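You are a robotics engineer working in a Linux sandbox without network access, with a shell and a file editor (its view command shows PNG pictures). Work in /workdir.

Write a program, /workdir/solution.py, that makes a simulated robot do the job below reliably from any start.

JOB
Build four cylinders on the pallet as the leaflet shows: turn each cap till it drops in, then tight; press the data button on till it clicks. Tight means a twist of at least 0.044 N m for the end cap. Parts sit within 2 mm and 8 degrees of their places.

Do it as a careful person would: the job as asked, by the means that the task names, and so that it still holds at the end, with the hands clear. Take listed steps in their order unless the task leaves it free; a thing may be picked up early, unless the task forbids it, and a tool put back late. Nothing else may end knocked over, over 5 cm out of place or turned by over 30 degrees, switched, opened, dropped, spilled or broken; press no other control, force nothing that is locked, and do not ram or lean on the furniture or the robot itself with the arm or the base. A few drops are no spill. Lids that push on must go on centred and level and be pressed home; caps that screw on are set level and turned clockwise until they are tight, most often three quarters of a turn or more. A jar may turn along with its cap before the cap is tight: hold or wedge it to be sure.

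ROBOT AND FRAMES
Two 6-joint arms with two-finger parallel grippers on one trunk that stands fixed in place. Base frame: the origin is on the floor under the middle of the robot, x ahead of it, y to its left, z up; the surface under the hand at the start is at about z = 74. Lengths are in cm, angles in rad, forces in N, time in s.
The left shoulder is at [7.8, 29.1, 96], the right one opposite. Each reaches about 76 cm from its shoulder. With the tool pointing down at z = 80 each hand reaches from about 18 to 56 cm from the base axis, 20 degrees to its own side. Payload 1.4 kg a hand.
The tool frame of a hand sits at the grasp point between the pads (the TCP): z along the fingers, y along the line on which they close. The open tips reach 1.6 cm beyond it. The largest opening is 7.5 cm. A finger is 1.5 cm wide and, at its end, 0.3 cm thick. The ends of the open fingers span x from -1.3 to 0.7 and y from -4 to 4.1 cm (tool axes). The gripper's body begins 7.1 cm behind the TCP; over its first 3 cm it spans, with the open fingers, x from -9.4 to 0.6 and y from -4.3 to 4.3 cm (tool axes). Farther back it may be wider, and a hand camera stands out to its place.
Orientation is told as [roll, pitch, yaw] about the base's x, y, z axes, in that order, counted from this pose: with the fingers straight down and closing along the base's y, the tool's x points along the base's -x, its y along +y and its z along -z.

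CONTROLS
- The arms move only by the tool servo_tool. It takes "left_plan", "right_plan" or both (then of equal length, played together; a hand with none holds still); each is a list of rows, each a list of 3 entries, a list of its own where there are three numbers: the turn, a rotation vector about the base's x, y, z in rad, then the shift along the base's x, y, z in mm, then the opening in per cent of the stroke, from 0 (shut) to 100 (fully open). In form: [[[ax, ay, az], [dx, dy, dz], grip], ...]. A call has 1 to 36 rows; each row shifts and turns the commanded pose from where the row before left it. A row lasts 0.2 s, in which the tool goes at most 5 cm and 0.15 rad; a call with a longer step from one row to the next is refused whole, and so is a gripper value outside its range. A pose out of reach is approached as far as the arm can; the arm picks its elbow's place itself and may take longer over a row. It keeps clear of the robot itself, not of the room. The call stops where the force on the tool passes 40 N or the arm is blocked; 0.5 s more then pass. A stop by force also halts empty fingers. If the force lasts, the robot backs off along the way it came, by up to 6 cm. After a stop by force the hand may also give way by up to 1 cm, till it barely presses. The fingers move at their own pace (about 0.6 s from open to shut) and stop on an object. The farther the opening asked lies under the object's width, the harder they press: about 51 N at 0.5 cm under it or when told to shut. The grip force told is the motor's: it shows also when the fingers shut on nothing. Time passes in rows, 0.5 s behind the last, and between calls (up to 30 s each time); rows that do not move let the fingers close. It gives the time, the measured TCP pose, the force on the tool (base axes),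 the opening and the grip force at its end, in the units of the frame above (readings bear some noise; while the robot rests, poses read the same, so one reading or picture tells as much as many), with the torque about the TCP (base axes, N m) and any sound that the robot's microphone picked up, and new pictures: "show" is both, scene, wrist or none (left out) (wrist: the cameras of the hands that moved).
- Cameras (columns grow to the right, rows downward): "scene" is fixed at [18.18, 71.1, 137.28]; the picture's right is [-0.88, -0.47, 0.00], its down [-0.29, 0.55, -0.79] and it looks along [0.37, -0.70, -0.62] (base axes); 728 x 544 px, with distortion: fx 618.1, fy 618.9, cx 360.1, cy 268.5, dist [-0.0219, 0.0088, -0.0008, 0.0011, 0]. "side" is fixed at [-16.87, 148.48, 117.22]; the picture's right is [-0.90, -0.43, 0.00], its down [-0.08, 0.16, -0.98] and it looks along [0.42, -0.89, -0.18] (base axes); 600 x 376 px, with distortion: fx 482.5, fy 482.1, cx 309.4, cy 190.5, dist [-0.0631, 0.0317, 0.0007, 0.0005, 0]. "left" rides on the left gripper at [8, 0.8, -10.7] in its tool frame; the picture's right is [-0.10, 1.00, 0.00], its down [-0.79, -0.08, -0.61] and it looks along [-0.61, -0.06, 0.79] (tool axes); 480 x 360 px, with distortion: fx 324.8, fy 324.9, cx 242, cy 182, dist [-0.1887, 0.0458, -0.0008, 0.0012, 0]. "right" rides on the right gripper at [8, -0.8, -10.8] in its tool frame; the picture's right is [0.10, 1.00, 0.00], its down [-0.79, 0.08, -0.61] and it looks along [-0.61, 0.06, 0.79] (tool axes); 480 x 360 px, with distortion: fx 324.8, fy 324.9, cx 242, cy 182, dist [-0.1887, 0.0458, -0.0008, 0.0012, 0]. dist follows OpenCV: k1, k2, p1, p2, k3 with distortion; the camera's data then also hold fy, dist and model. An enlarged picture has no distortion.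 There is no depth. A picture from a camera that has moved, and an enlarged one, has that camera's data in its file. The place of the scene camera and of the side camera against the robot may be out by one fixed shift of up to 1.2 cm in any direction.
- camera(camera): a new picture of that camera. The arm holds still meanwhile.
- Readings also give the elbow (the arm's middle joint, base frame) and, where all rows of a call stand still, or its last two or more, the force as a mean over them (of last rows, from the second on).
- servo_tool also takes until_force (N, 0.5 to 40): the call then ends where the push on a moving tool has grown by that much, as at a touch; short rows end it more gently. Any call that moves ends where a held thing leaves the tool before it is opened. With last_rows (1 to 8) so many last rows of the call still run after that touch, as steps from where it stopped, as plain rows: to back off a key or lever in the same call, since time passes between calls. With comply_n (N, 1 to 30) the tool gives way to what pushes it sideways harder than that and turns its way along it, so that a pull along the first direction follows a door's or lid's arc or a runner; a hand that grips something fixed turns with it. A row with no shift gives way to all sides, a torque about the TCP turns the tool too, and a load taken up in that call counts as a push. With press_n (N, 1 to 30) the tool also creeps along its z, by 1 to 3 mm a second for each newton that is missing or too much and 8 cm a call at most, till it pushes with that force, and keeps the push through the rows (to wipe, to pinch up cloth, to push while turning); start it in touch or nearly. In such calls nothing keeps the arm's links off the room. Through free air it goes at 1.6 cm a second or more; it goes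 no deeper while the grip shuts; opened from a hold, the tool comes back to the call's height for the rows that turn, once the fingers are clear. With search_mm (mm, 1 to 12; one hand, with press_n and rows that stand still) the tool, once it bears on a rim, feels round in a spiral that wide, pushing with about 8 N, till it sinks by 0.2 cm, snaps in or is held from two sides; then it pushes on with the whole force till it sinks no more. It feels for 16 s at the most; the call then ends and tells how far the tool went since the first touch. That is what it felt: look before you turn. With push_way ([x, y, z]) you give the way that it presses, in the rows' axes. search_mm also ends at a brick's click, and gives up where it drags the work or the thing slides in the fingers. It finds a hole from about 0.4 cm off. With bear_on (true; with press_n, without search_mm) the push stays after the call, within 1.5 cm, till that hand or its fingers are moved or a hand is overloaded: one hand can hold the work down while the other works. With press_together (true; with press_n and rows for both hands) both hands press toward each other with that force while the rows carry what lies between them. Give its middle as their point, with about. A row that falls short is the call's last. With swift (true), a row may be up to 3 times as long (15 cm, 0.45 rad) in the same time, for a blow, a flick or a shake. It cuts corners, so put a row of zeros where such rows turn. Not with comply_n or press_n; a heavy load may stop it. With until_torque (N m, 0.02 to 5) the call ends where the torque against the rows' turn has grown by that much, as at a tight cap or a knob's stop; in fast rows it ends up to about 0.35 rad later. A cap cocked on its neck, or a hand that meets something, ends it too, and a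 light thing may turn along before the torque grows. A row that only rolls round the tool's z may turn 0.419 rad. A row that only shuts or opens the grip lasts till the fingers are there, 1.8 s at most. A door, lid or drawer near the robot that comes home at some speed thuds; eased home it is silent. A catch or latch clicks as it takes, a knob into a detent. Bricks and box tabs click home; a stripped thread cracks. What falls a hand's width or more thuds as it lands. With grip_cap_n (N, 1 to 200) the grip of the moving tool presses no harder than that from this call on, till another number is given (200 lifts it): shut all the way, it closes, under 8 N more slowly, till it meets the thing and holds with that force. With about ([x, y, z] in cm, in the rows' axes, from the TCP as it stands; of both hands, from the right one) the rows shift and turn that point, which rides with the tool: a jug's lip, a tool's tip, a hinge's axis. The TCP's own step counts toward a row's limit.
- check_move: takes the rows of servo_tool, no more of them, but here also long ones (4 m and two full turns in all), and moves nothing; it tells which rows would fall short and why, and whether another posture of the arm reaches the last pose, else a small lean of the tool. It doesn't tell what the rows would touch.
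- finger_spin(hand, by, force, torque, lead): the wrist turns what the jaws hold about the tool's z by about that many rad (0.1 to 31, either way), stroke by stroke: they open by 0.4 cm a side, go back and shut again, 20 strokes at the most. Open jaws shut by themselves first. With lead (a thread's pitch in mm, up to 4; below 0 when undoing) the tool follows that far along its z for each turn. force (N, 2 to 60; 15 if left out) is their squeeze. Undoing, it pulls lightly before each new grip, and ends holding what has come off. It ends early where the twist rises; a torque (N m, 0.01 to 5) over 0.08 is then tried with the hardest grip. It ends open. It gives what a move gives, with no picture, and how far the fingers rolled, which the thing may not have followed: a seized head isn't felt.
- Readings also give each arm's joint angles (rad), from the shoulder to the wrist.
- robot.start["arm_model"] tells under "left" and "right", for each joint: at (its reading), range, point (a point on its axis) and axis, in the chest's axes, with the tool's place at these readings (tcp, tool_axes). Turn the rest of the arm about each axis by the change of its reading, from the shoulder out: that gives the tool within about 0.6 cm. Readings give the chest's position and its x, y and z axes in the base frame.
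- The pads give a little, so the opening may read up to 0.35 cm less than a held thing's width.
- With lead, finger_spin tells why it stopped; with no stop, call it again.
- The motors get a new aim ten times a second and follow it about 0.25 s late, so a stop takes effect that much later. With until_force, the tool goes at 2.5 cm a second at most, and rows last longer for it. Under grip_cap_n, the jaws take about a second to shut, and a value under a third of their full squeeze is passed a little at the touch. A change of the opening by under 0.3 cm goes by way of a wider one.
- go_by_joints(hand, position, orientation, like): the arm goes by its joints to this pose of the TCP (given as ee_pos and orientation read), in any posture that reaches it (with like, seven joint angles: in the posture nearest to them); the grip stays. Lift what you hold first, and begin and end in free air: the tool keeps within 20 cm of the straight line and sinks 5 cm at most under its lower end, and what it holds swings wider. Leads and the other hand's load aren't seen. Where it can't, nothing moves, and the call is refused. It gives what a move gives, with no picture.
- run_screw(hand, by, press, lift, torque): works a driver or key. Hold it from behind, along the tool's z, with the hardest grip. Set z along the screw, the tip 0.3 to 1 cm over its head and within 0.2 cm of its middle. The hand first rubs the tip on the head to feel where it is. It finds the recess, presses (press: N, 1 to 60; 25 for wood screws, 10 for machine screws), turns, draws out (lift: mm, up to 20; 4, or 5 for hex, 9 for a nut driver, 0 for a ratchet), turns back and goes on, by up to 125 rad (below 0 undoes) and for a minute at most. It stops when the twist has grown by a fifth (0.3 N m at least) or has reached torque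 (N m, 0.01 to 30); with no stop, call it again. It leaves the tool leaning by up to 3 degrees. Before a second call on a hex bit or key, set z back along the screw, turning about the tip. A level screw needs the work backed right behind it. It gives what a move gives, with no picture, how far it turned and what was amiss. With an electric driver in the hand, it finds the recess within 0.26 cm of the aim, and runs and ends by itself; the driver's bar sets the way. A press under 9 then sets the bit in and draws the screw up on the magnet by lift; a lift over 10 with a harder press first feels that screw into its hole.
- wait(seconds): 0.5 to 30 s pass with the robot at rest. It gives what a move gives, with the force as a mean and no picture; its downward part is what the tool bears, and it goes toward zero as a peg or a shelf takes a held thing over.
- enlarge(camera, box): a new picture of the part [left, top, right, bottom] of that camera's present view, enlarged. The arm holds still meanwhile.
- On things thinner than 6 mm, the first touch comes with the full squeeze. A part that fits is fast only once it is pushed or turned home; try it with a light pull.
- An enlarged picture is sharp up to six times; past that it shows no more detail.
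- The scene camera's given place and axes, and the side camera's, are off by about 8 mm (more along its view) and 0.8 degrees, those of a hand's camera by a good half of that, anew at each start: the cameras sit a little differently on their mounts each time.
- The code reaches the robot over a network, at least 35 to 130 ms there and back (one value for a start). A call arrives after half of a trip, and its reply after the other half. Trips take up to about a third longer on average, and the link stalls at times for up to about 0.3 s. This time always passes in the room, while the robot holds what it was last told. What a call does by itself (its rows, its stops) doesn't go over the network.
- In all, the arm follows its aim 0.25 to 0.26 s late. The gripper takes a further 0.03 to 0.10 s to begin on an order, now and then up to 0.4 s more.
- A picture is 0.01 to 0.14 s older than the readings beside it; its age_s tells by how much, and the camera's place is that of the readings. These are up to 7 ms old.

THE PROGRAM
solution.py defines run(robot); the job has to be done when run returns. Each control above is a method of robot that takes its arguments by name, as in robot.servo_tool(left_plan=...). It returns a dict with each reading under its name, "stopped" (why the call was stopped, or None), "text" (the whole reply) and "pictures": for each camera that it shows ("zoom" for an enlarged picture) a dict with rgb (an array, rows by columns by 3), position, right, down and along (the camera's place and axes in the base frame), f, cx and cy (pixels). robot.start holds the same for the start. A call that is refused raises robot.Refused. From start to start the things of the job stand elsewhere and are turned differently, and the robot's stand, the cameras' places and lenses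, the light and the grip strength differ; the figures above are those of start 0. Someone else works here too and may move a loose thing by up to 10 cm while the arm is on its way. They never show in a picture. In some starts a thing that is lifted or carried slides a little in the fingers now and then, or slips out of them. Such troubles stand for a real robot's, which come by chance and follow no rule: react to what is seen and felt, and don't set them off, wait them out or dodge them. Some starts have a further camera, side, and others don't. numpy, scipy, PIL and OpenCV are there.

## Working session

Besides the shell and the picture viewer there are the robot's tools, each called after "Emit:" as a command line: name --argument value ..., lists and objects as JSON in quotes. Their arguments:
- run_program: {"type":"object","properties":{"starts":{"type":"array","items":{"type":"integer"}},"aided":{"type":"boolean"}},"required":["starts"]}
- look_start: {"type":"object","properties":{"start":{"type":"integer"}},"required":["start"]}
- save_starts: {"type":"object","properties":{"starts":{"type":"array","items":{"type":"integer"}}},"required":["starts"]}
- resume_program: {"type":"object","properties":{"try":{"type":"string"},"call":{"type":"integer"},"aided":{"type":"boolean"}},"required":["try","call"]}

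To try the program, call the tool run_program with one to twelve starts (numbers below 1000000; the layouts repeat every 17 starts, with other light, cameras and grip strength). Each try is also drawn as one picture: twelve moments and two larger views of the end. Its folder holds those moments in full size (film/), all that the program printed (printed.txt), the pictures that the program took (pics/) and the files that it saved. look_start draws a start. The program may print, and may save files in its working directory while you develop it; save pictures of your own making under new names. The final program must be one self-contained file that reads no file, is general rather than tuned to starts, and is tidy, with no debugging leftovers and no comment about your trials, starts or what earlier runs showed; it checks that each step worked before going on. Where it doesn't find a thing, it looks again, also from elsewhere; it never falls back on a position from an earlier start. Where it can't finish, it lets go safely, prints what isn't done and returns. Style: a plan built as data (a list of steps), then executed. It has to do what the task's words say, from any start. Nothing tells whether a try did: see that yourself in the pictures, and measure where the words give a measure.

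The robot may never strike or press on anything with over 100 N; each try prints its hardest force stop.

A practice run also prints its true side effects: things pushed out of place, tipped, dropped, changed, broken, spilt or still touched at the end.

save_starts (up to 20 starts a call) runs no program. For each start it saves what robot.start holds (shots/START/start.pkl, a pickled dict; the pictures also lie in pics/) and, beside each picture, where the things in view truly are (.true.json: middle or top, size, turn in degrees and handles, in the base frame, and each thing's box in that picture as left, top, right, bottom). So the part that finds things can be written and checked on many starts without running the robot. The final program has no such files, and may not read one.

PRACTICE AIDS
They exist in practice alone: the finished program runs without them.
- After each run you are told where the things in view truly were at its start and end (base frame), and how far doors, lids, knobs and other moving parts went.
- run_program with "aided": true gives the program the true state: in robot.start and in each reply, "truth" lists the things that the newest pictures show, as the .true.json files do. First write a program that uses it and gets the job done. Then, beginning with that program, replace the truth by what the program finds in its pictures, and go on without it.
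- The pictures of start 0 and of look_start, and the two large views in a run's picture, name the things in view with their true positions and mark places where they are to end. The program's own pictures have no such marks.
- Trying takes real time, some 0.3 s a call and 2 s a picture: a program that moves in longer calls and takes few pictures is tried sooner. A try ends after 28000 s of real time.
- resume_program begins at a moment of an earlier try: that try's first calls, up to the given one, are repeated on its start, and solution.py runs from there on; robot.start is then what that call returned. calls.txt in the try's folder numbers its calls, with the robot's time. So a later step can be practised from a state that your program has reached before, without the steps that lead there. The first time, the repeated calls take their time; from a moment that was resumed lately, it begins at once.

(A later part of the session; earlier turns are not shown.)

```bash
cd /workdir; cat src/a_base.py
```

```text
"""Builds four cylinders on the workpiece pallet, in the order of the leaflet.

Every part and the pallet are found by fitting their outlines to enlarged pictures. The arms'
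readings are only good for coarse moves, so each grasp and each fit is steered by the hand's own
camera, which sees the fingers, the held part and its place in one picture.

Lengths are in cm, angles in rad, in the robot's base frame.
"""
import copy
import functools
import itertools
from dataclasses import dataclass

import cv2
import numpy as np
from scipy.ndimage import gaussian_filter1d
from scipy.optimize import linear_sum_assignment
from scipy.spatial import ConvexHull
from scipy.spatial.transform import Rotation

PI = np.pi
UP = np.array([0.0, 0.0, 1.0])
DOWNWARD = np.diag([-1.0, 1.0, -1.0])      # the tool's axes with the fingers straight down
TABLE = 74.0
CRUISE = 86.5                              # the height at which the hands travel
HOVER = 5.0                                # the distance from which a part is looked at
WORK_AREA = ((16.5, 80.0), (-50.0, 50.0))
STATION = 30.0                             # from the middle of the work place to either yellow tape
BEAM = ((-20.0, -42.0, 0.0), (16.0, 42.0, 85.5))       # the corners of the robot's own frame

# The pallet, in its own frame, whose origin is the foot of the pin.
PLATE = 78.15
PLATE_HALF = (5.655, 8.385)
PLATE_CORNER = 1.02
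PLATE_THICKNESS = 1.45
POCKETS = ((3.357, 5.622), (-3.357, -5.622), (3.357, -5.622), (-3.357, 5.622))
POCKET_RADIUS = 2.09
POCKET_DEPTH = 0.7
PIN = len(POCKETS)                         # the pin counts as the fifth place

# The hand, in the tool frame.
STROKE = 7.5
TIP_Z, TIP_NEAR, TIP_FAR = 1.6, 0.55, -0.65
JOINTS = [0, 1, 3, 4, 5, 6]                # which of the joint readings belong to real joints
STIFFNESS = np.array([8e3, 8e3, 8e3, 1e3, 1e3, 1e3])   # of the joints, N cm per rad

# What the colour does across an edge, going outward: a gradient in RGB, or ANY.
ANY = np.zeros(3)
LIGHTER = np.full(3, 0.5)
DARKER = -LIGHTER


class Trouble(Exception):
    """A step did not go as it should."""


# ------------------------------------------------------------------------------------ geometry

def unit(v):
    return v / np.maximum(np.linalg.norm(v, axis=-1, keepdims=True), 1e-9)


def norm(v):
    return float(np.linalg.norm(v))


def wrap(angle):
    return (angle + PI) % (2 * PI) - PI


def rot(vector):
    return cv2.Rodrigues(np.asarray(vector, float))[0]


def rotvec(matrix):
    return Rotation.from_matrix(matrix).as_rotvec()


def heading(angle):
    return np.array([np.cos(angle), np.sin(angle), 0.0])


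def bearing(v):
    return float(np.arctan2(v[1], v[0]))


def turn_onto(a, b):
    """The shortest rotation that takes the direction a to the direction b."""
    axis = np.cross(a, b)
    return rot(unit(axis) * np.arctan2(norm(axis), a @ b))


def tool_axes(yaw, lean):
    """Fingers that close level and point down, leaning away from the robot toward the yaw."""
    return rot(UP * yaw) @ rot([0.0, -lean, 0.0]) @ DOWNWARD


def yaw_and_lean(axes):
    yaw = bearing(np.cross(axes[:, 1], UP))
    return yaw, float(np.arctan2(axes[:, 2] @ heading(yaw), -axes[2, 2]))


class Pose:
    """A rigid transform; `@` chains poses or maps points."""

    def __init__(self, p=(0.0, 0.0, 0.0), R=None):
        self.p = np.array(p, float)
        self.R = np.eye(3) if R is None else np.array(R, float)

    def __matmul__(self, other):
        if isinstance(other, Pose):
            return Pose(self.p + self.R @ other.p, self.R @ other.R)
        return np.asarray(other, float) @ self.R.T + self.p

    def inv(self):
        return Pose(-self.p @ self.R, self.R.T)

    def shifted(self, by):
        return Pose(self.p + by, self.R)

    def turned(self, rotation, about):
        return Pose(about + rotation @ (self.p - about), rotation @ self.R)

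    @property
    def axis(self):
        return self.R[:, 2]

    @property
    def tilt(self):
        return float(np.arccos(np.clip(self.R[2, 2], -1.0, 1.0)))


def circle(radius, z, count=12):
    angles = np.arange(count) * 2 * PI / count
    return np.stack([radius * np.cos(angles), radius * np.sin(angles), np.full(count, z)], 1)


def solid(points, margin=0.0):
    """The convex hull of the points, as rows [n, d] with n.x + d <= 0 inside."""
    planes = np.unique(ConvexHull(points).equations.round(5), axis=0)
    return planes - [0.0, 0.0, 0.0, margin]


def drum(pose, radius, low, high):
    """A cylinder about the pose's axis, as a solid."""
    normals = np.vstack([circle(1.0, 0.0, 16), UP, -UP]) @ pose.R.T
    reach = np.r_[np.full(16, radius), high, -low]
    return np.column_stack([normals, -normals @ pose.p - reach])


def hidden(points, eye, solids):
    """Which of the points lie behind or inside one of the solids, seen from the eye."""
    result = np.zeros(len(points), bool)
    for planes in solids:
        outside = points @ planes[:, :3].T + planes[:, 3]
        slope = (eye - points) @ planes[:, :3].T
        crossing = -outside / np.where(np.abs(slope) < 1e-9, 1e-9, slope)
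        enters = np.where(slope < 0, crossing, 0.0).max(1).clip(0.0)
        leaves = np.where(slope >= 0, crossing, 1.0).min(1).clip(None, 1.0)
        result |= enters < leaves
    return result


# ------------------------------------------------------------------------------------ outlines
# An outline is an array of samples [point, tangent, outward, cue] in the thing's own frame.

def arc(radius, z, cue, middle=0.0, half=PI, centre=(0.0, 0.0)):
    count = max(8, int(half / PI * (20 + 16 * radius)))
    angles = middle + half * ((2 * np.arange(count) + 1) / count - 1)
    outward = np.stack([np.cos(angles), np.sin(angles), np.zeros(count)], 1)
    return np.hstack([np.r_[centre, z] + radius * outward, np.cross(UP, outward), outward,
                      np.tile(cue, (count, 1))])


def segment(a, b, outward, cue, count=10):
    a, b = np.array(a, float), np.array(b, float)
    points = a + (np.arange(count)[:, None] + 0.5) / count * (b - a)
    return np.hstack([points, np.tile(np.r_[unit(b - a), outward, cue], (count, 1))])


def round_outline(edges, eye, centre=(0.0, 0.0, 0.0)):
    """The outline of a turned part; its near and far arcs and its flanks face the eye."""
    centre = np.array(centre, float)
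    toward = bearing(eye - centre)
    pieces = []
    for where, radius, z, cue in edges:
        spread = np.arccos(min(radius / max(norm((eye - centre)[:2]), 1e-3), 0.95))
        if where == "flanks":
            for outward in (heading(toward + spread), heading(toward - spread)):
                pieces.append(segment(radius * outward + UP * z[0], radius * outward + UP * z[1],
                                      outward, cue, int(4 + 4 * (z[1] - z[0]))))
        else:
            middle, half = {"ring": (0.0, PI), "near": (toward, 0.92 * spread),
                            "far": (toward + PI, 0.97 * (PI - spread))}[where]
            pieces.append(arc(radius, z, cue, middle, half))
    outline = np.vstack(pieces)
    outline[:, :3] += centre
    return outline


def coil_outline(count=240):
    """The spring's wire: three and a half rising turns, and a level half turn at either end."""
    turns = np.linspace(0.0, 4.5, count)
    outward = np.stack([np.cos(2 * PI * turns), np.sin(2 * PI * turns), np.zeros(count)], 1)
    points = 0.705 * outward + np.outer(np.interp(turns, [0.5, 4.0], [0.04, 1.56]), UP)
    return np.hstack([points, unit(np.gradient(points, axis=0)), outward, np.zeros((count, 3))])


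def pallet_outline(filled, eye):
    """The plate, by its lower edge on the near sides, and each pocket or what stands in it."""
    (hx, hy), corner = PLATE_HALF, PLATE_CORNER
    half = np.array([[hx, corner - hy, 0], [hx, hy - corner, 0], [hx - corner, hy, 0], [corner - hx, hy, 0]])
    corners = np.vstack([half, -half])
    pieces = []
    for a, b in zip(corners, np.roll(corners, -1, 0)):
        outward = unit(np.cross(b - a, UP))
        down, cue = (UP * PLATE_THICKNESS, DARKER) if (eye - a) @ outward > 0 else (0.0, ANY)
        pieces.append(segment(a - down, b - down, outward, cue, int(2 + 2 * norm(b - a))))
    for centre, parts in zip(POCKETS, filled):
        if not parts:
            pieces.append(arc(POCKET_RADIUS, 0.0, LIGHTER, centre=centre))
            continue
        edges = [("near", 2.055, POCKET_DEPTH, ANY), ("flanks", 2.0, (0.9, 2.3), ANY)]
        edges += ([("ring", 2.0, POCKET_DEPTH + CAP.seat + CAP.height, DARKER)] if parts[-1] is CAP
                  else [("far", 2.0, 2.5, ANY), ("ring", 1.258, 2.32, DARKER)])
        pieces.append(round_outline(edges, eye, np.r_[centre, -POCKET_DEPTH]))
    return np.vstack(pieces + [round_outline(kind.edges[:3], eye) for kind in filled[PIN]])


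def pallet_solids(pose, filled):
    """What stands on the pallet and hides its edges."""
    solids = [drum(pose @ Pose(np.r_[centre, 0.0]), 1.88, 0.0, 2.2 if parts[-1] is CAP else 1.7)
              for centre, parts in zip(POCKETS, filled) if parts]
    return solids + [drum(pose, 1.0, 0.1, 1.15)] * bool(filled[PIN])


def finger_corners(side, width):
    """One finger, as the corners of a convex body in the tool frame."""
    corners = np.array([[TIP_NEAR, 0, TIP_Z], [TIP_FAR, 0, TIP_Z], [TIP_NEAR, 0.29, TIP_Z],
                        [TIP_FAR, 0.25, TIP_Z], [0.6, 0.76, -1.1], [-3.1, 0.3, -1.1],
                        [0.6, 0, -1.1], [-3.1, 0, -1.1]])
    root = np.array([[0.7, 0, -6.4], [0.7, 2.9, -6.4], [-8.0, 0, -6.4], [-8.0, 1.5, -6.4]])
    return [(body + [0, width / 2, 0]) * [1, side, 1]
            for body in (corners, np.vstack([corners[4:], root]))]


def finger_outline(width):
    pieces = []
    for s in (1, -1):
        y = s * width / 2
        tip, knee, root = (np.array(corner) for corner in (
            [TIP_NEAR, y + s * 0.29, TIP_Z], [0.6, y + s * 0.76, -1.1], [0.65, y + s * 1.76, -3.5]))
        pieces += [segment(tip + 0.1 * (knee - tip), knee + 0.1 * (tip - knee), [0, s, 0], LIGHTER, 16),
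                   segment(knee + 0.1 * (root - knee), root, [0, s, 0], LIGHTER, 16),
                   segment([TIP_NEAR, y + s * 0.05, TIP_Z], [TIP_NEAR, y + s * 0.22, TIP_Z], UP, LIGHTER, 5)]
    return np.vstack(pieces)


# --------------------------------------------------------------------------------------- parts

@dataclass(eq=False)
class Kind:
    """A kind of part. Its own frame lies in the middle of its underside."""
    name: str
    count: int
    radius: float
    height: float
    width: float               # between the fingers
    bite: float                # how far the fingertips reach below its top
    squeeze: float             # N
    span: float                # the opening at which the fingertips bear on its top
    mouth: float               # its height over the plate when it meets the rim of its place,
    let_go: float              # when the fingers may open,
    seat: float                # and when it is home
    hue: tuple = None          # degrees
    pallor: float = 0.4        # the least saturation of its colour
    edges: tuple = ()          # (where, radius, z, cue); none for the coil
    bodies: tuple = ()         # (radius, low, high) of what hides its own edges
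    foot: float = 0.0          # the height from which it has its full radius

    def outline(self, eye):
        return round_outline(self.edges, eye) if self.edges else coil_outline()

    def solids(self, pose):
        return [drum(pose, *body) for body in self.bodies]

    def ball(self, place, margin):
        """A ball about the part as it stands at the place."""
        return place + UP * self.height / 2, np.hypot(self.radius, self.height / 2) + margin

    def hull(self, pose, margin=0.0):
        return drum(pose, self.radius + margin, self.foot - margin, self.height + margin)


def barrel(name, hue, pallor, bore):
    return Kind(name, count=2, radius=2.0, height=2.5, width=4.0, bite=1.2, squeeze=30.0, span=3.3,
                mouth=0.0, let_go=-POCKET_DEPTH, seat=-POCKET_DEPTH, hue=hue, pallor=pallor, edges=(
                    ("flanks", 2.0, (0.2, 2.3), ANY), ("near", 2.0, 0.06, ANY), ("far", 1.995, 2.5, ANY),
                    ("near", 2.005, 2.48, ANY), ("ring", 1.258, 2.32, DARKER), ("ring", bore, 2.295, LIGHTER)))


def piston(name, hue, radius):
    return Kind(name, count=2, radius=radius, height=2.2, width=0.82, bite=0.7, squeeze=15.0, span=0.1,
                mouth=1.62, let_go=0.8, seat=-0.43, hue=hue, bodies=((0.36, 0.5, 2.1),), edges=(
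                    ("flanks", 0.407, (0.7, 2.0), ANY), ("near", radius, 0.01, ANY),
                    ("far", radius, 0.43, ANY), ("ring", 0.149, 2.2, ANY), ("far", 0.36, 2.18, ANY)))


WIDE_BARREL = barrel("wide-bore barrel", (13, 31), 0.5, 1.028)
NARROW_BARREL = barrel("narrow-bore barrel", (112, 162), 0.33, 0.83)
LARGE_PISTON = piston("large piston", (-14, 11), 1.0)
SMALL_PISTON = piston("small piston", (30, 50), 0.793)
SPRING = Kind("spring", count=4, radius=0.75, height=1.6, width=1.5, bite=0.55, squeeze=14.0, span=1.1,
              mouth=1.78, let_go=1.05, seat=0.0, hue=(29, 50), pallor=0.17)
BUTTON = Kind("data button", count=1, radius=1.11, height=1.34, width=2.2, bite=0.65, squeeze=40.0, span=0.6,
              mouth=0.62, let_go=0.0, seat=0.0, hue=(46, 66), edges=(
                  ("flanks", 1.108, (0.2, 1.1), ANY), ("near", 1.108, 0.02, ANY), ("far", 1.108, 1.23, ANY),
                  ("ring", 0.604, 1.34, DARKER), ("ring", 0.701, 1.34, LIGHTER)))
CAP = Kind("end cap", count=4, radius=2.0, height=0.8, width=4.0, bite=0.25, squeeze=30.0, span=2.4,
           mouth=1.82, let_go=1.2, seat=1.4, foot=0.52, edges=(
               ("ring", 2.003, 0.8, DARKER), ("near", 2.0, 0.5, ANY), ("ring", 0.464, 0.8, LIGHTER)))
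KINDS = (BUTTON, WIDE_BARREL, NARROW_BARREL, LARGE_PISTON, SMALL_PISTON, SPRING, CAP)
```

```bash
cd /workdir; cat src/b_vision.py
```

```text
# -------------------------------------------------------------------------------------- seeing

class Shot:
    """An enlarged picture, which has no distortion, and the pose of the camera that took it."""

    def __init__(self, picture, camera):
        self.rgb = np.asarray(picture["rgb"], np.float32)
        self.camera = camera
        self.f = float(picture["f"])
        self.centre = np.array([picture["cx"], picture["cy"]], float)
        self.size = np.array(self.rgb.shape[1::-1])
        self.tones = None

    def project(self, points):
        seen = (np.asarray(points, float) - self.camera.p) @ self.camera.R
        return seen[..., :2] / np.maximum(seen[..., 2:], 1e-3) * self.f + self.centre

    def on_plane(self, pixel, z):
        """The point at height z that shows at the pixel; far away if the ray does not sink."""
        ray = self.camera.R @ np.r_[(np.asarray(pixel) - self.centre) / self.f, 1.0]
        return self.camera.p + ray * (z - self.camera.p[2]) / min(ray[2], -1e-3)

    def scale(self, point):
        """Pixels to the cm at the point."""
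        return self.f / max((point - self.camera.p) @ self.camera.axis, 1.0)

    def shows(self, pixels, margin=4.0):
        return ((pixels > margin) & (pixels < self.size - 1 - margin)).all(-1)

    def colours(self):
        """Hue (degrees, -60 to 300), saturation and value, with the colour cast taken out."""
        if self.tones is None:
            rgb = cv2.GaussianBlur(self.rgb, (0, 0), 0.7)
            few = rgb[::4, ::4].reshape(-1, 3)
            grey = few[(np.ptp(few, axis=1) < 0.16 * few.max(1)) & (few.max(1) > 90)]
            if len(grey) > 200:
                cast = np.median(grey, 0)
                rgb = rgb * np.clip(cast.mean() / cast, 0.94, 1.06).astype(np.float32)
            hue, saturation, value = cv2.split(cv2.cvtColor(rgb, cv2.COLOR_RGB2HSV))
            self.tones = (hue + 60) % 360 - 60, saturation, value
        return self.tones

    def wire(self, point):
        """A picture in which brass wire near the point stands out as ridges."""
        hue, saturation, _ = self.colours()
        brass = 100 * np.exp(-((hue - 40) / 12) ** 4) * np.clip(saturation / 0.45, 0, 1) ** 2
        thick = max(0.028 * self.scale(point), 0.7)
        return cv2.GaussianBlur(brass, (0, 0), thick) - cv2.GaussianBlur(brass, (0, 0), 2.5 * thick)

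    def from_above(self, xs, ys, z):
        """The picture laid flat on a level plane: rows along x, columns along y."""
        grid = np.stack(np.broadcast_arrays(xs[:, None], ys[None, :], z), -1)
        pixels = self.project(grid)
        return sample(self.rgb, pixels), self.shows(pixels)


def sample(image, pixels):
    pixels = np.clip(pixels, -1e4, 1e4).astype(np.float32)
    return cv2.remap(image, pixels[..., 0], pixels[..., 1], cv2.INTER_LINEAR,
                     borderMode=cv2.BORDER_REPLICATE)


def visible_part(shot, outline, pose, solids):
    """The samples that the shot shows: their points, pixels, outward normals and cues."""
    points = pose @ outline[:, :3]
    pixels = shot.project(points)
    along = unit(shot.project(points + 0.01 * outline[:, 3:6] @ pose.R.T) - pixels)
    normals = along[:, ::-1] * [1, -1]
    outward = shot.project(points + 0.01 * outline[:, 6:9] @ pose.R.T) - pixels
    normals *= np.where((outward * normals).sum(1) < 0, -1, 1)[:, None]
    keep = shot.shows(pixels) & ~hidden(points, shot.camera.p, solids)
    return points[keep], pixels[keep], normals[keep], outline[keep, 9:]


def edge_strength(gradient, cues):
    """How well colour gradients [sample, place, rgb] match the samples' cues."""
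    return np.where(cues.any(1)[:, None], (gradient * cues[:, None]).sum(2),
                    0.8 * np.linalg.norm(gradient, axis=2))


def nearest_edges(image, pixels, normals, cues, reach):
    """How far along each normal the best edge (in a grey picture: ridge) lies; NaN for none."""
    steps = np.arange(-np.ceil(reach) - 3, np.ceil(reach) + 3.1, 0.5)
    across = pixels[:, None] + steps[None, :, None] * normals[:, None]
    along = (normals[:, ::-1] * [1, -1])[:, None]
    profile = sum(sample(image, across + k * along) for k in (-1.5, 0.0, 1.5)) / 3
    if image.ndim == 2:
        strength = gaussian_filter1d(profile, 1.5, axis=1)
    else:
        strength = edge_strength(2 * gaussian_filter1d(profile, 2.0, axis=1, order=1), cues)
    before, here, after = strength[:, :-2], strength[:, 1:-1], strength[:, 2:]
    steps = steps[1:-1]
    peak = (here >= before) & (here > after) & (here > 1.6) & (np.abs(steps) <= reach)
    score = np.where(peak, np.sqrt(np.abs(here)) * np.exp(-1.5 * (steps / reach) ** 2), 0.0)
    best = np.arange(len(pixels)), score.argmax(1)
    bend = np.minimum(before[best] - 2 * here[best] + after[best], -1e-6)
    found = steps[best[1]] + 0.25 * (before[best] - after[best]) / bend
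    return np.where(score[best] > 0, found, np.nan)


@dataclass
class Match:
    """A fitted pose; `quality` is the share of the visible outline that lies on edges."""
    pose: Pose
    quality: float = 0.0
    samples: int = 0

    @property
    def weight(self):
        return (self.quality - 0.45) * self.samples

    def good(self, least=0.55):
        return self.quality >= least and self.samples >= 18


def fit(views, start, prior, spread, reach):
    """Pulls outlines onto the edges in pictures.

    A view is (shot, image, outline_for(eye), solids_for(pose)). The pose is kept near the prior
    by `spread`: three lengths and three angles in the thing's own axes. `reach` is in cm.
    """
    pose, weight = start, np.asarray(spread, float) ** -2
    for share in (1.0, 1.0, 0.6, 0.4, 0.25, 0.0, 0.0, None):
        rows, misses, reaches = [], [], []
        for shot, image, outline_for, solids_for in views:
            points, pixels, normals, cues = visible_part(
                shot, outline_for(pose.inv() @ shot.camera.p), pose, solids_for(pose))
            if len(points) < 8:
                continue
            span = max(2.5, max((share or 0.0) * reach, 0.04) * shot.scale(pose.p))
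            motions = [np.broadcast_to(a, points.shape) for a in pose.R.T]
            motions += [np.cross(a, points - pose.p) for a in pose.R.T]
            rows.append(np.stack([((shot.project(points + 1e-3 * m) - pixels) * normals).sum(1)
                                  for m in motions], 1) * 1e3)
            misses.append(nearest_edges(image, pixels, normals, cues, span))
            reaches.append(np.full(len(points), span))
        if not rows:
            return Match(start)
        slopes, miss, span = np.vstack(rows), np.concatenate(misses), np.concatenate(reaches)
        found, miss = np.isfinite(miss), np.nan_to_num(miss)
        if share is None:
            return Match(pose, float((found & (np.abs(miss) < 0.45 * span)).mean()), len(miss))
        off = np.r_[(pose.p - prior.p) @ pose.R, rotvec(prior.R.T @ pose.R)]
        step = np.zeros(6)
        for tight in (1.0, 0.5, 0.33, 0.25):
            noise = np.maximum(tight * span, 0.7)
            trust = found / (1 + ((miss - slopes @ step) / noise) ** 2) ** 2 / noise ** 2
            trust *= min(1.0, 120 / len(miss))
            step = np.linalg.solve(slopes.T @ (slopes * trust[:, None]) + np.diag(weight),
                                   slopes.T @ (trust * miss) - weight * off)
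        pose = pose @ Pose(step[:3], rot(step[3:]))


def best_shift(shot, image, outline, pose, solids, radius, plane):
    """Slides the outline in the plane of two axes; returns its best score and the pose that has it."""
    points, _, normals, cues = visible_part(shot, outline, pose, solids)
    if len(points) < 8:
        return 0.0, pose
    scale = shot.scale(pose.p)
    pace = max(1.0, 0.035 * scale, radius * scale / 22)
    steps = np.arange(-np.ceil(radius * scale / pace), np.ceil(radius * scale / pace) + 1) * pace / scale
    shifts = np.stack(np.meshgrid(steps, steps), -1).reshape(-1, 2) @ plane.T
    places = shot.project(points[:, None] + shifts[None])
    if image.ndim == 2:
        strength = sample(image, places)
    else:
        soft = cv2.GaussianBlur(image, (0, 0), 0.6 * pace)
        aside = pace * normals[:, None]
        strength = edge_strength(sample(soft, places + aside) - sample(soft, places - aside), cues)
    score = (strength / (np.abs(strength) + 14.0)).mean(0)
    score -= 0.03 * (shifts ** 2).sum(1) / steps[-1] ** 2
    return float(score.max()), pose.shifted(shifts[score.argmax()])


def fit_part(shot, kind, guess, spread, radius, solids=()):
    """Fits a part that lies within `radius` of the guess, as the shot sees it."""
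    image = shot.rgb if kind.edges else shot.wire(guess.p)
    spins = [0.0] if kind.edges or radius < 0.25 else np.arange(12) * PI / 6
    outline = kind.outline(guess.inv() @ shot.camera.p)
    starts = [best_shift(shot, image, outline, guess @ Pose(R=rot(UP * spin)),
                         kind.solids(guess) + list(solids), radius, shot.camera.R[:, :2]) for spin in spins]
    view = shot, image, kind.outline, lambda pose: kind.solids(pose) + list(solids)
    matches = [fit([view], start, Pose(guess.p, start.R), spread, 0.14 if kind.edges else 0.1)
               for _, start in sorted(starts, key=lambda s: -s[0])[:3]]
    return max(matches, key=lambda match: match.quality)


def fit_pallet(shots, filled, guess, spread, reach, solids=()):
    views = [(shot, shot.rgb, lambda eye: pallet_outline(filled, eye),
              lambda pose: pallet_solids(pose, filled) + list(solids)) for shot in shots]
    return fit(views, guess, guess, spread, reach)


def settle_pallet(shot, filled, guess, solids):
    """Fits the pallet from a rough guess."""
    for reach in (0.6, 0.45, 0.3):
        match = fit_pallet([shot], filled, guess, [1, 1, 1.5, 0.06, 0.06, 0.06], reach, solids)
        guess = match.pose
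    return match


def pallet_near(shot, filled, guess, solids):
    """The best match of the pallet within 3 cm and 7 degrees of the guess, however much is hidden."""
    outline = pallet_outline(filled, guess.inv() @ shot.camera.p)
    poses = [guess @ Pose(R=rot(UP * yaw)) for yaw in np.linspace(-0.12, 0.12, 9)]
    starts = [best_shift(shot, shot.rgb, outline, pose, pallet_solids(pose, filled) + solids, 3.0, pose.R[:, :2])
              for pose in poses]
    best = Match(guess)
    for _, start in sorted(starts, key=lambda start: -start[0])[:4]:
        if not best.good(0.8):
            best = max(best, settle_pallet(shot, filled, start, solids), key=lambda match: match.quality)
    return best


def ring_scores(shot, xs, ys, z, radius, cue):
    """For each point of a level plane, how much of a circle about it is an edge (0 to 1).

    The cue is 1 where the outside is the lighter, -1 where it is the darker, 0 for any change.
    """
    pace = xs[1] - xs[0]
    flat, shown = shot.from_above(xs, ys, z)
    flat = cv2.GaussianBlur(flat, (0, 0), 0.9)
    slope = cv2.Sobel(flat, -1, 0, 1) + 1j * cv2.Sobel(flat, -1, 1, 0)
    slope = slope.mean(2) if cue else (slope ** 2).mean(2)
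    slope *= shown / (np.abs(slope) + (14.0 if cue else 400.0))
    offsets = np.arange(-int(radius / pace) - 3, int(radius / pace) + 4) * pace
    around = offsets[:, None] + 1j * offsets[None, :]
    band = np.exp(-((np.abs(around) - radius) / pace) ** 2)
    kernel = band / band.sum() * np.exp(1j * np.angle(around) * (1 if cue else 2)) * (cue or 1)
    return sum(cv2.filter2D(part(slope).astype(np.float32), -1, part(kernel).astype(np.float32),
                            borderType=cv2.BORDER_CONSTANT) for part in (np.real, np.imag))


def peaks(scores, apart, least, most):
    """The places of the highest local maxima."""
    top = (scores >= cv2.dilate(scores, np.ones((apart, apart)))) & (scores > least)
    places = np.argwhere(top)
    chosen = []
    for place in places[np.argsort(-scores[top])]:
        if all(np.abs(place - other).max() > apart // 2 for other in chosen):
            chosen.append(place)
        if len(chosen) == most:
            break
    return chosen


def pallet_candidates(shot, filled, area, most=2):
    """Scores and poses within the area at which the pockets, or what is in them, match the picture."""
    pace, rim = 0.15, 60
    xs, ys = (np.arange(low - rim * pace, high + rim * pace, pace) for low, high in area)
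    looks = [(PLATE, POCKET_RADIUS, 1) if not parts
             else (PLATE - POCKET_DEPTH + 2.8, 2.0, -1) if parts[-1] is CAP
             else (PLATE - POCKET_DEPTH + 2.5, 1.95, 0) for parts in filled[:PIN]]
    rings = {}
    for look in set(looks):
        scores = ring_scores(shot, xs, ys, *look)
        rings[look] = cv2.dilate(scores, np.ones((5, 5))) + 0.2 * cv2.blur(scores, (3, 3))
    best = np.full((len(xs) - 2 * rim, len(ys) - 2 * rim), -9.0, np.float32)
    yaws = np.zeros_like(best)
    for yaw in np.arange(0.0, 2 * PI, 0.04):
        total = 0.0
        for look, centre in zip(looks, POCKETS):
            i, j = (rim + (rot(UP * yaw) @ np.r_[centre, 0.0])[:2] / pace).round().astype(int)
            total = total + rings[look][i:i + best.shape[0], j:j + best.shape[1]]
        yaws[total > best] = yaw
        best = np.maximum(best, total)
    return [(best[i, j], Pose([xs[i + rim], ys[j + rim], PLATE], rot(UP * yaws[i, j])))
            for i, j in peaks(best, 13, 0.7, most)]


def station_middle(shot, pallet):
    """The y midway between the two yellow tapes; the pallet's, if they do not show."""
    xs, ys = pallet.p[0] + np.arange(-15.0, 15.0, 0.5), pallet.p[1] + np.arange(-45.0, 45.0, 0.25)
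    pixels = shot.project(np.stack(np.broadcast_arrays(xs[:, None], ys[None, :], TABLE), -1))
    hue, saturation, _ = (sample(tone, pixels) for tone in shot.colours())
    yellow = ((np.abs(hue - 56) < 12) & (saturation > 0.35) & shot.shows(pixels)).mean(0)
    yellow, apart = gaussian_filter1d(yellow, 2.0), int(2 * STATION / 0.25)
    both = yellow[:-apart] + yellow[apart:]
    return float(ys[both.argmax()] + STATION if both.max() > 0.25 else pallet.p[1])


def around(point, reach):
    return [(value - reach, value + reach) for value in point[:2]]


def cap_candidates(shot, area):
    pace = 0.1
    xs, ys = (np.arange(low - 2.5, high + 2.5, pace) for low, high in area)
    z = TABLE + CAP.height
    rims = cv2.dilate(ring_scores(shot, xs, ys, z, 1.97, -1), np.ones((3, 3)))
    holes = cv2.dilate(ring_scores(shot, xs, ys, z, 0.45, 1), np.ones((5, 5)))
    return [np.array([xs[i], ys[j], TABLE]) for i, j in peaks(np.minimum(rims, holes), 25, 0.33, 8)]


def candidates(shot, kind, area=WORK_AREA):
    """Places on the table within the area where the picture suggests a part of this kind."""
    if kind is CAP:
        return cap_candidates(shot, area)
    hue, saturation, value = shot.colours()
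    mask = ((hue > kind.hue[0]) & (hue < kind.hue[1]) & (saturation > kind.pallor)
            & (value * saturation > 14)).astype(np.uint8)
    middle = TABLE + 0.45 * kind.height
    scale = shot.scale(shot.on_plane(shot.size * [0.5, 0.3], middle))
    gap = int((0.6 if kind is SPRING else 0.25) * scale) * 2 + 1
    mask = cv2.morphologyEx(mask, cv2.MORPH_CLOSE, cv2.getStructuringElement(cv2.MORPH_ELLIPSE, (gap, gap)))
    if kind in (BUTTON, SPRING):       # their colour is near that of the tape on the table
        depth = cv2.distanceTransform(mask, cv2.DIST_L2, 5)
        spots = [(place[::-1], depth[tuple(place)] ** 2 * PI)
                 for place in peaks(depth, int(kind.radius * scale) * 2 + 1, 0.3 * kind.radius * scale, 30)]
    else:
        _, _, stats, centres = cv2.connectedComponentsWithStats(mask)
        spots = zip(centres[1:], stats[1:, cv2.CC_STAT_AREA])
    places = []
    for pixel, size in spots:
        point = shot.on_plane(pixel, middle)
        share = size / (PI * (kind.radius * shot.scale(point)) ** 2)
        if ((0.5 if kind is BUTTON else 0.3) < share < 2.8
                and all(low < value < high for value, (low, high) in zip(point, area))):
            places.append(np.r_[point[:2], TABLE])
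    return places


def has_its_colour(shot, kind, pose):
    """Whether the part's top, where it is fitted, has the colour of its kind."""
    if kind is SPRING:
        points = coil_outline()[:, :3]
    else:
        radius, z = {CAP: (1.2, 0.8), BUTTON: (0.85, 1.33), WIDE_BARREL: (1.87, 2.5),
                     NARROW_BARREL: (1.87, 2.5)}.get(kind, (0.7 * kind.radius, 0.42))
        points = circle(radius, z, 24)
    pixels = shot.project(pose @ points)[None]
    hue, saturation, value = (sample(tone, pixels)[0] for tone in shot.colours())
    if kind is CAP:
        around = sample(shot.colours()[2], shot.project(pose @ circle(2.9, 0.0, 24))[None])
        return bool(np.median(saturation) < 0.2 and np.median(value) > np.percentile(around, 40))
    return bool(((hue > kind.hue[0] - 3) & (hue < kind.hue[1] + 3)
                 & (saturation > 0.8 * kind.pallor)).mean() > 0.45)


def told_pose(picture):
    """The pose of a picture's camera, as the robot tells it."""
    u, _, v = np.linalg.svd(np.array([picture[axis] for axis in ("right", "down", "along")]).T)
    return Pose(picture["position"], u @ v)


class Eye:
    """A camera that takes enlarged pictures. Its pose is put right by level things that it sees."""

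    def __init__(self, robot, name):
        picture = robot.start["pictures"][name]
        self.robot, self.name = robot, name
        self.camera = told_pose(picture)
        self.f = float(picture["f"])
        self.centre = np.array([picture["cx"], picture["cy"]], float)
        self.bulge = np.array(picture.get("dist", np.zeros(2)))[:2]
        self.size = np.array(np.shape(picture["rgb"])[1::-1], float)

    def enlarge(self, middle, width):
        half = self.size / 2 * np.clip(width / self.size[0], 1 / 6, 1.0)
        middle = np.clip(middle, half, self.size - half)
        box = [int(round(value)) for value in np.r_[middle - half, middle + half]]
        picture = self.robot.enlarge(camera=self.name, box=box)["pictures"]["zoom"]
        return Shot(picture, self.viewpoint(picture))

    def viewpoint(self, picture):
        return self.camera

    def pixel(self, point):
        seen = self.camera.inv() @ point
        flat = seen[:2] / max(seen[2], 1.0)
        square = min(flat @ flat, 1.5)
        return self.centre + self.f * flat * (1 + self.bulge[0] * square + self.bulge[1] * square ** 2)

    def look(self, *balls):
        """The whole view, or the part of it that holds these (middle, radius) balls."""
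        if not balls:
            return self.enlarge(self.size / 2, self.size[0])
        corners = np.array([self.pixel(middle) + side * radius * self.f / norm(middle - self.camera.p)
                            for middle, radius in balls for side in (1, -1)])
        return self.enlarge((corners.min(0) + corners.max(0)) / 2,
                            (np.ptp(corners, axis=0) / self.size).max() * self.size[0])

    def solids(self):
        """What of the robot itself hides the view."""
        return []

    def level(self, seen, z):
        """Takes note that a thing seen at this pose stands upright at z; returns its true pose."""
        turn = turn_onto(seen.axis, UP)
        change = Pose().turned(turn, seen.p).shifted(UP * (z - seen.p[2]))
        self.camera = change @ self.camera
        return change @ seen

    def grounded(self, point):
        """Where the line of sight through the point meets the table."""
        ray = point - self.camera.p
        return self.camera.p + ray * (TABLE - self.camera.p[2]) / ray[2]

    def find_pallet(self, shot, filled, area, facing):
        """The best match of the pallet within the area, turned by halves so as to face that way."""
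        best, askew = Match(Pose()), copy.copy(shot)
        for tilts in ([UP * 0.0], circle(0.07, 0.0, 6)):   # the camera may be tilted against its reading
            guesses = []
            for tilt in tilts:
                change = Pose().turned(rot(tilt), shot.camera.p)
                askew.camera = change @ shot.camera
                guesses += [(score, change.inv() @ pose) for score, pose in pallet_candidates(askew, filled, area)]
            for _, guess in sorted(guesses, key=lambda guess: -guess[0])[:4]:
                if guess.R[:, 0] @ facing < 0:
                    guess = guess @ Pose(R=rot(UP * PI))
                close = self.look((guess.p, 10.0)) if shot.scale(guess.p) < 12 else shot
                match = settle_pallet(close, filled, guess, self.solids())
                if match.samples > 80 and match.quality > best.quality:
                    best = match
                if best.good(0.7):
                    return best
        return best

    def examine(self, shot, kind, place, slack):
        """The match of a part that stands about at this place on the table, or None."""
        if shot.scale(place) < 24 / kind.radius or not shot.shows(shot.project(place), 2.5 * shot.scale(place)):
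            shot = self.look(kind.ball(place, 0.7))
        match = fit_part(shot, kind, Pose(place), [slack, slack, slack, 0.04, 0.04, 1.0], 0.6, self.solids())
        if match.good(0.35) and not match.good(0.8):
            again = fit_part(shot, kind, match.pose, [slack, slack, slack, 0.04, 0.04, 1.0], 0.3, self.solids())
            match = max(match, again, key=lambda m: m.quality)
        upright = match.pose.tilt < 0.15 and abs(match.pose.p[2] - TABLE) < 3 * slack ** 2 + 0.2
        return match if match.good(0.68) and upright and has_its_colour(shot, kind, match.pose) else None
```

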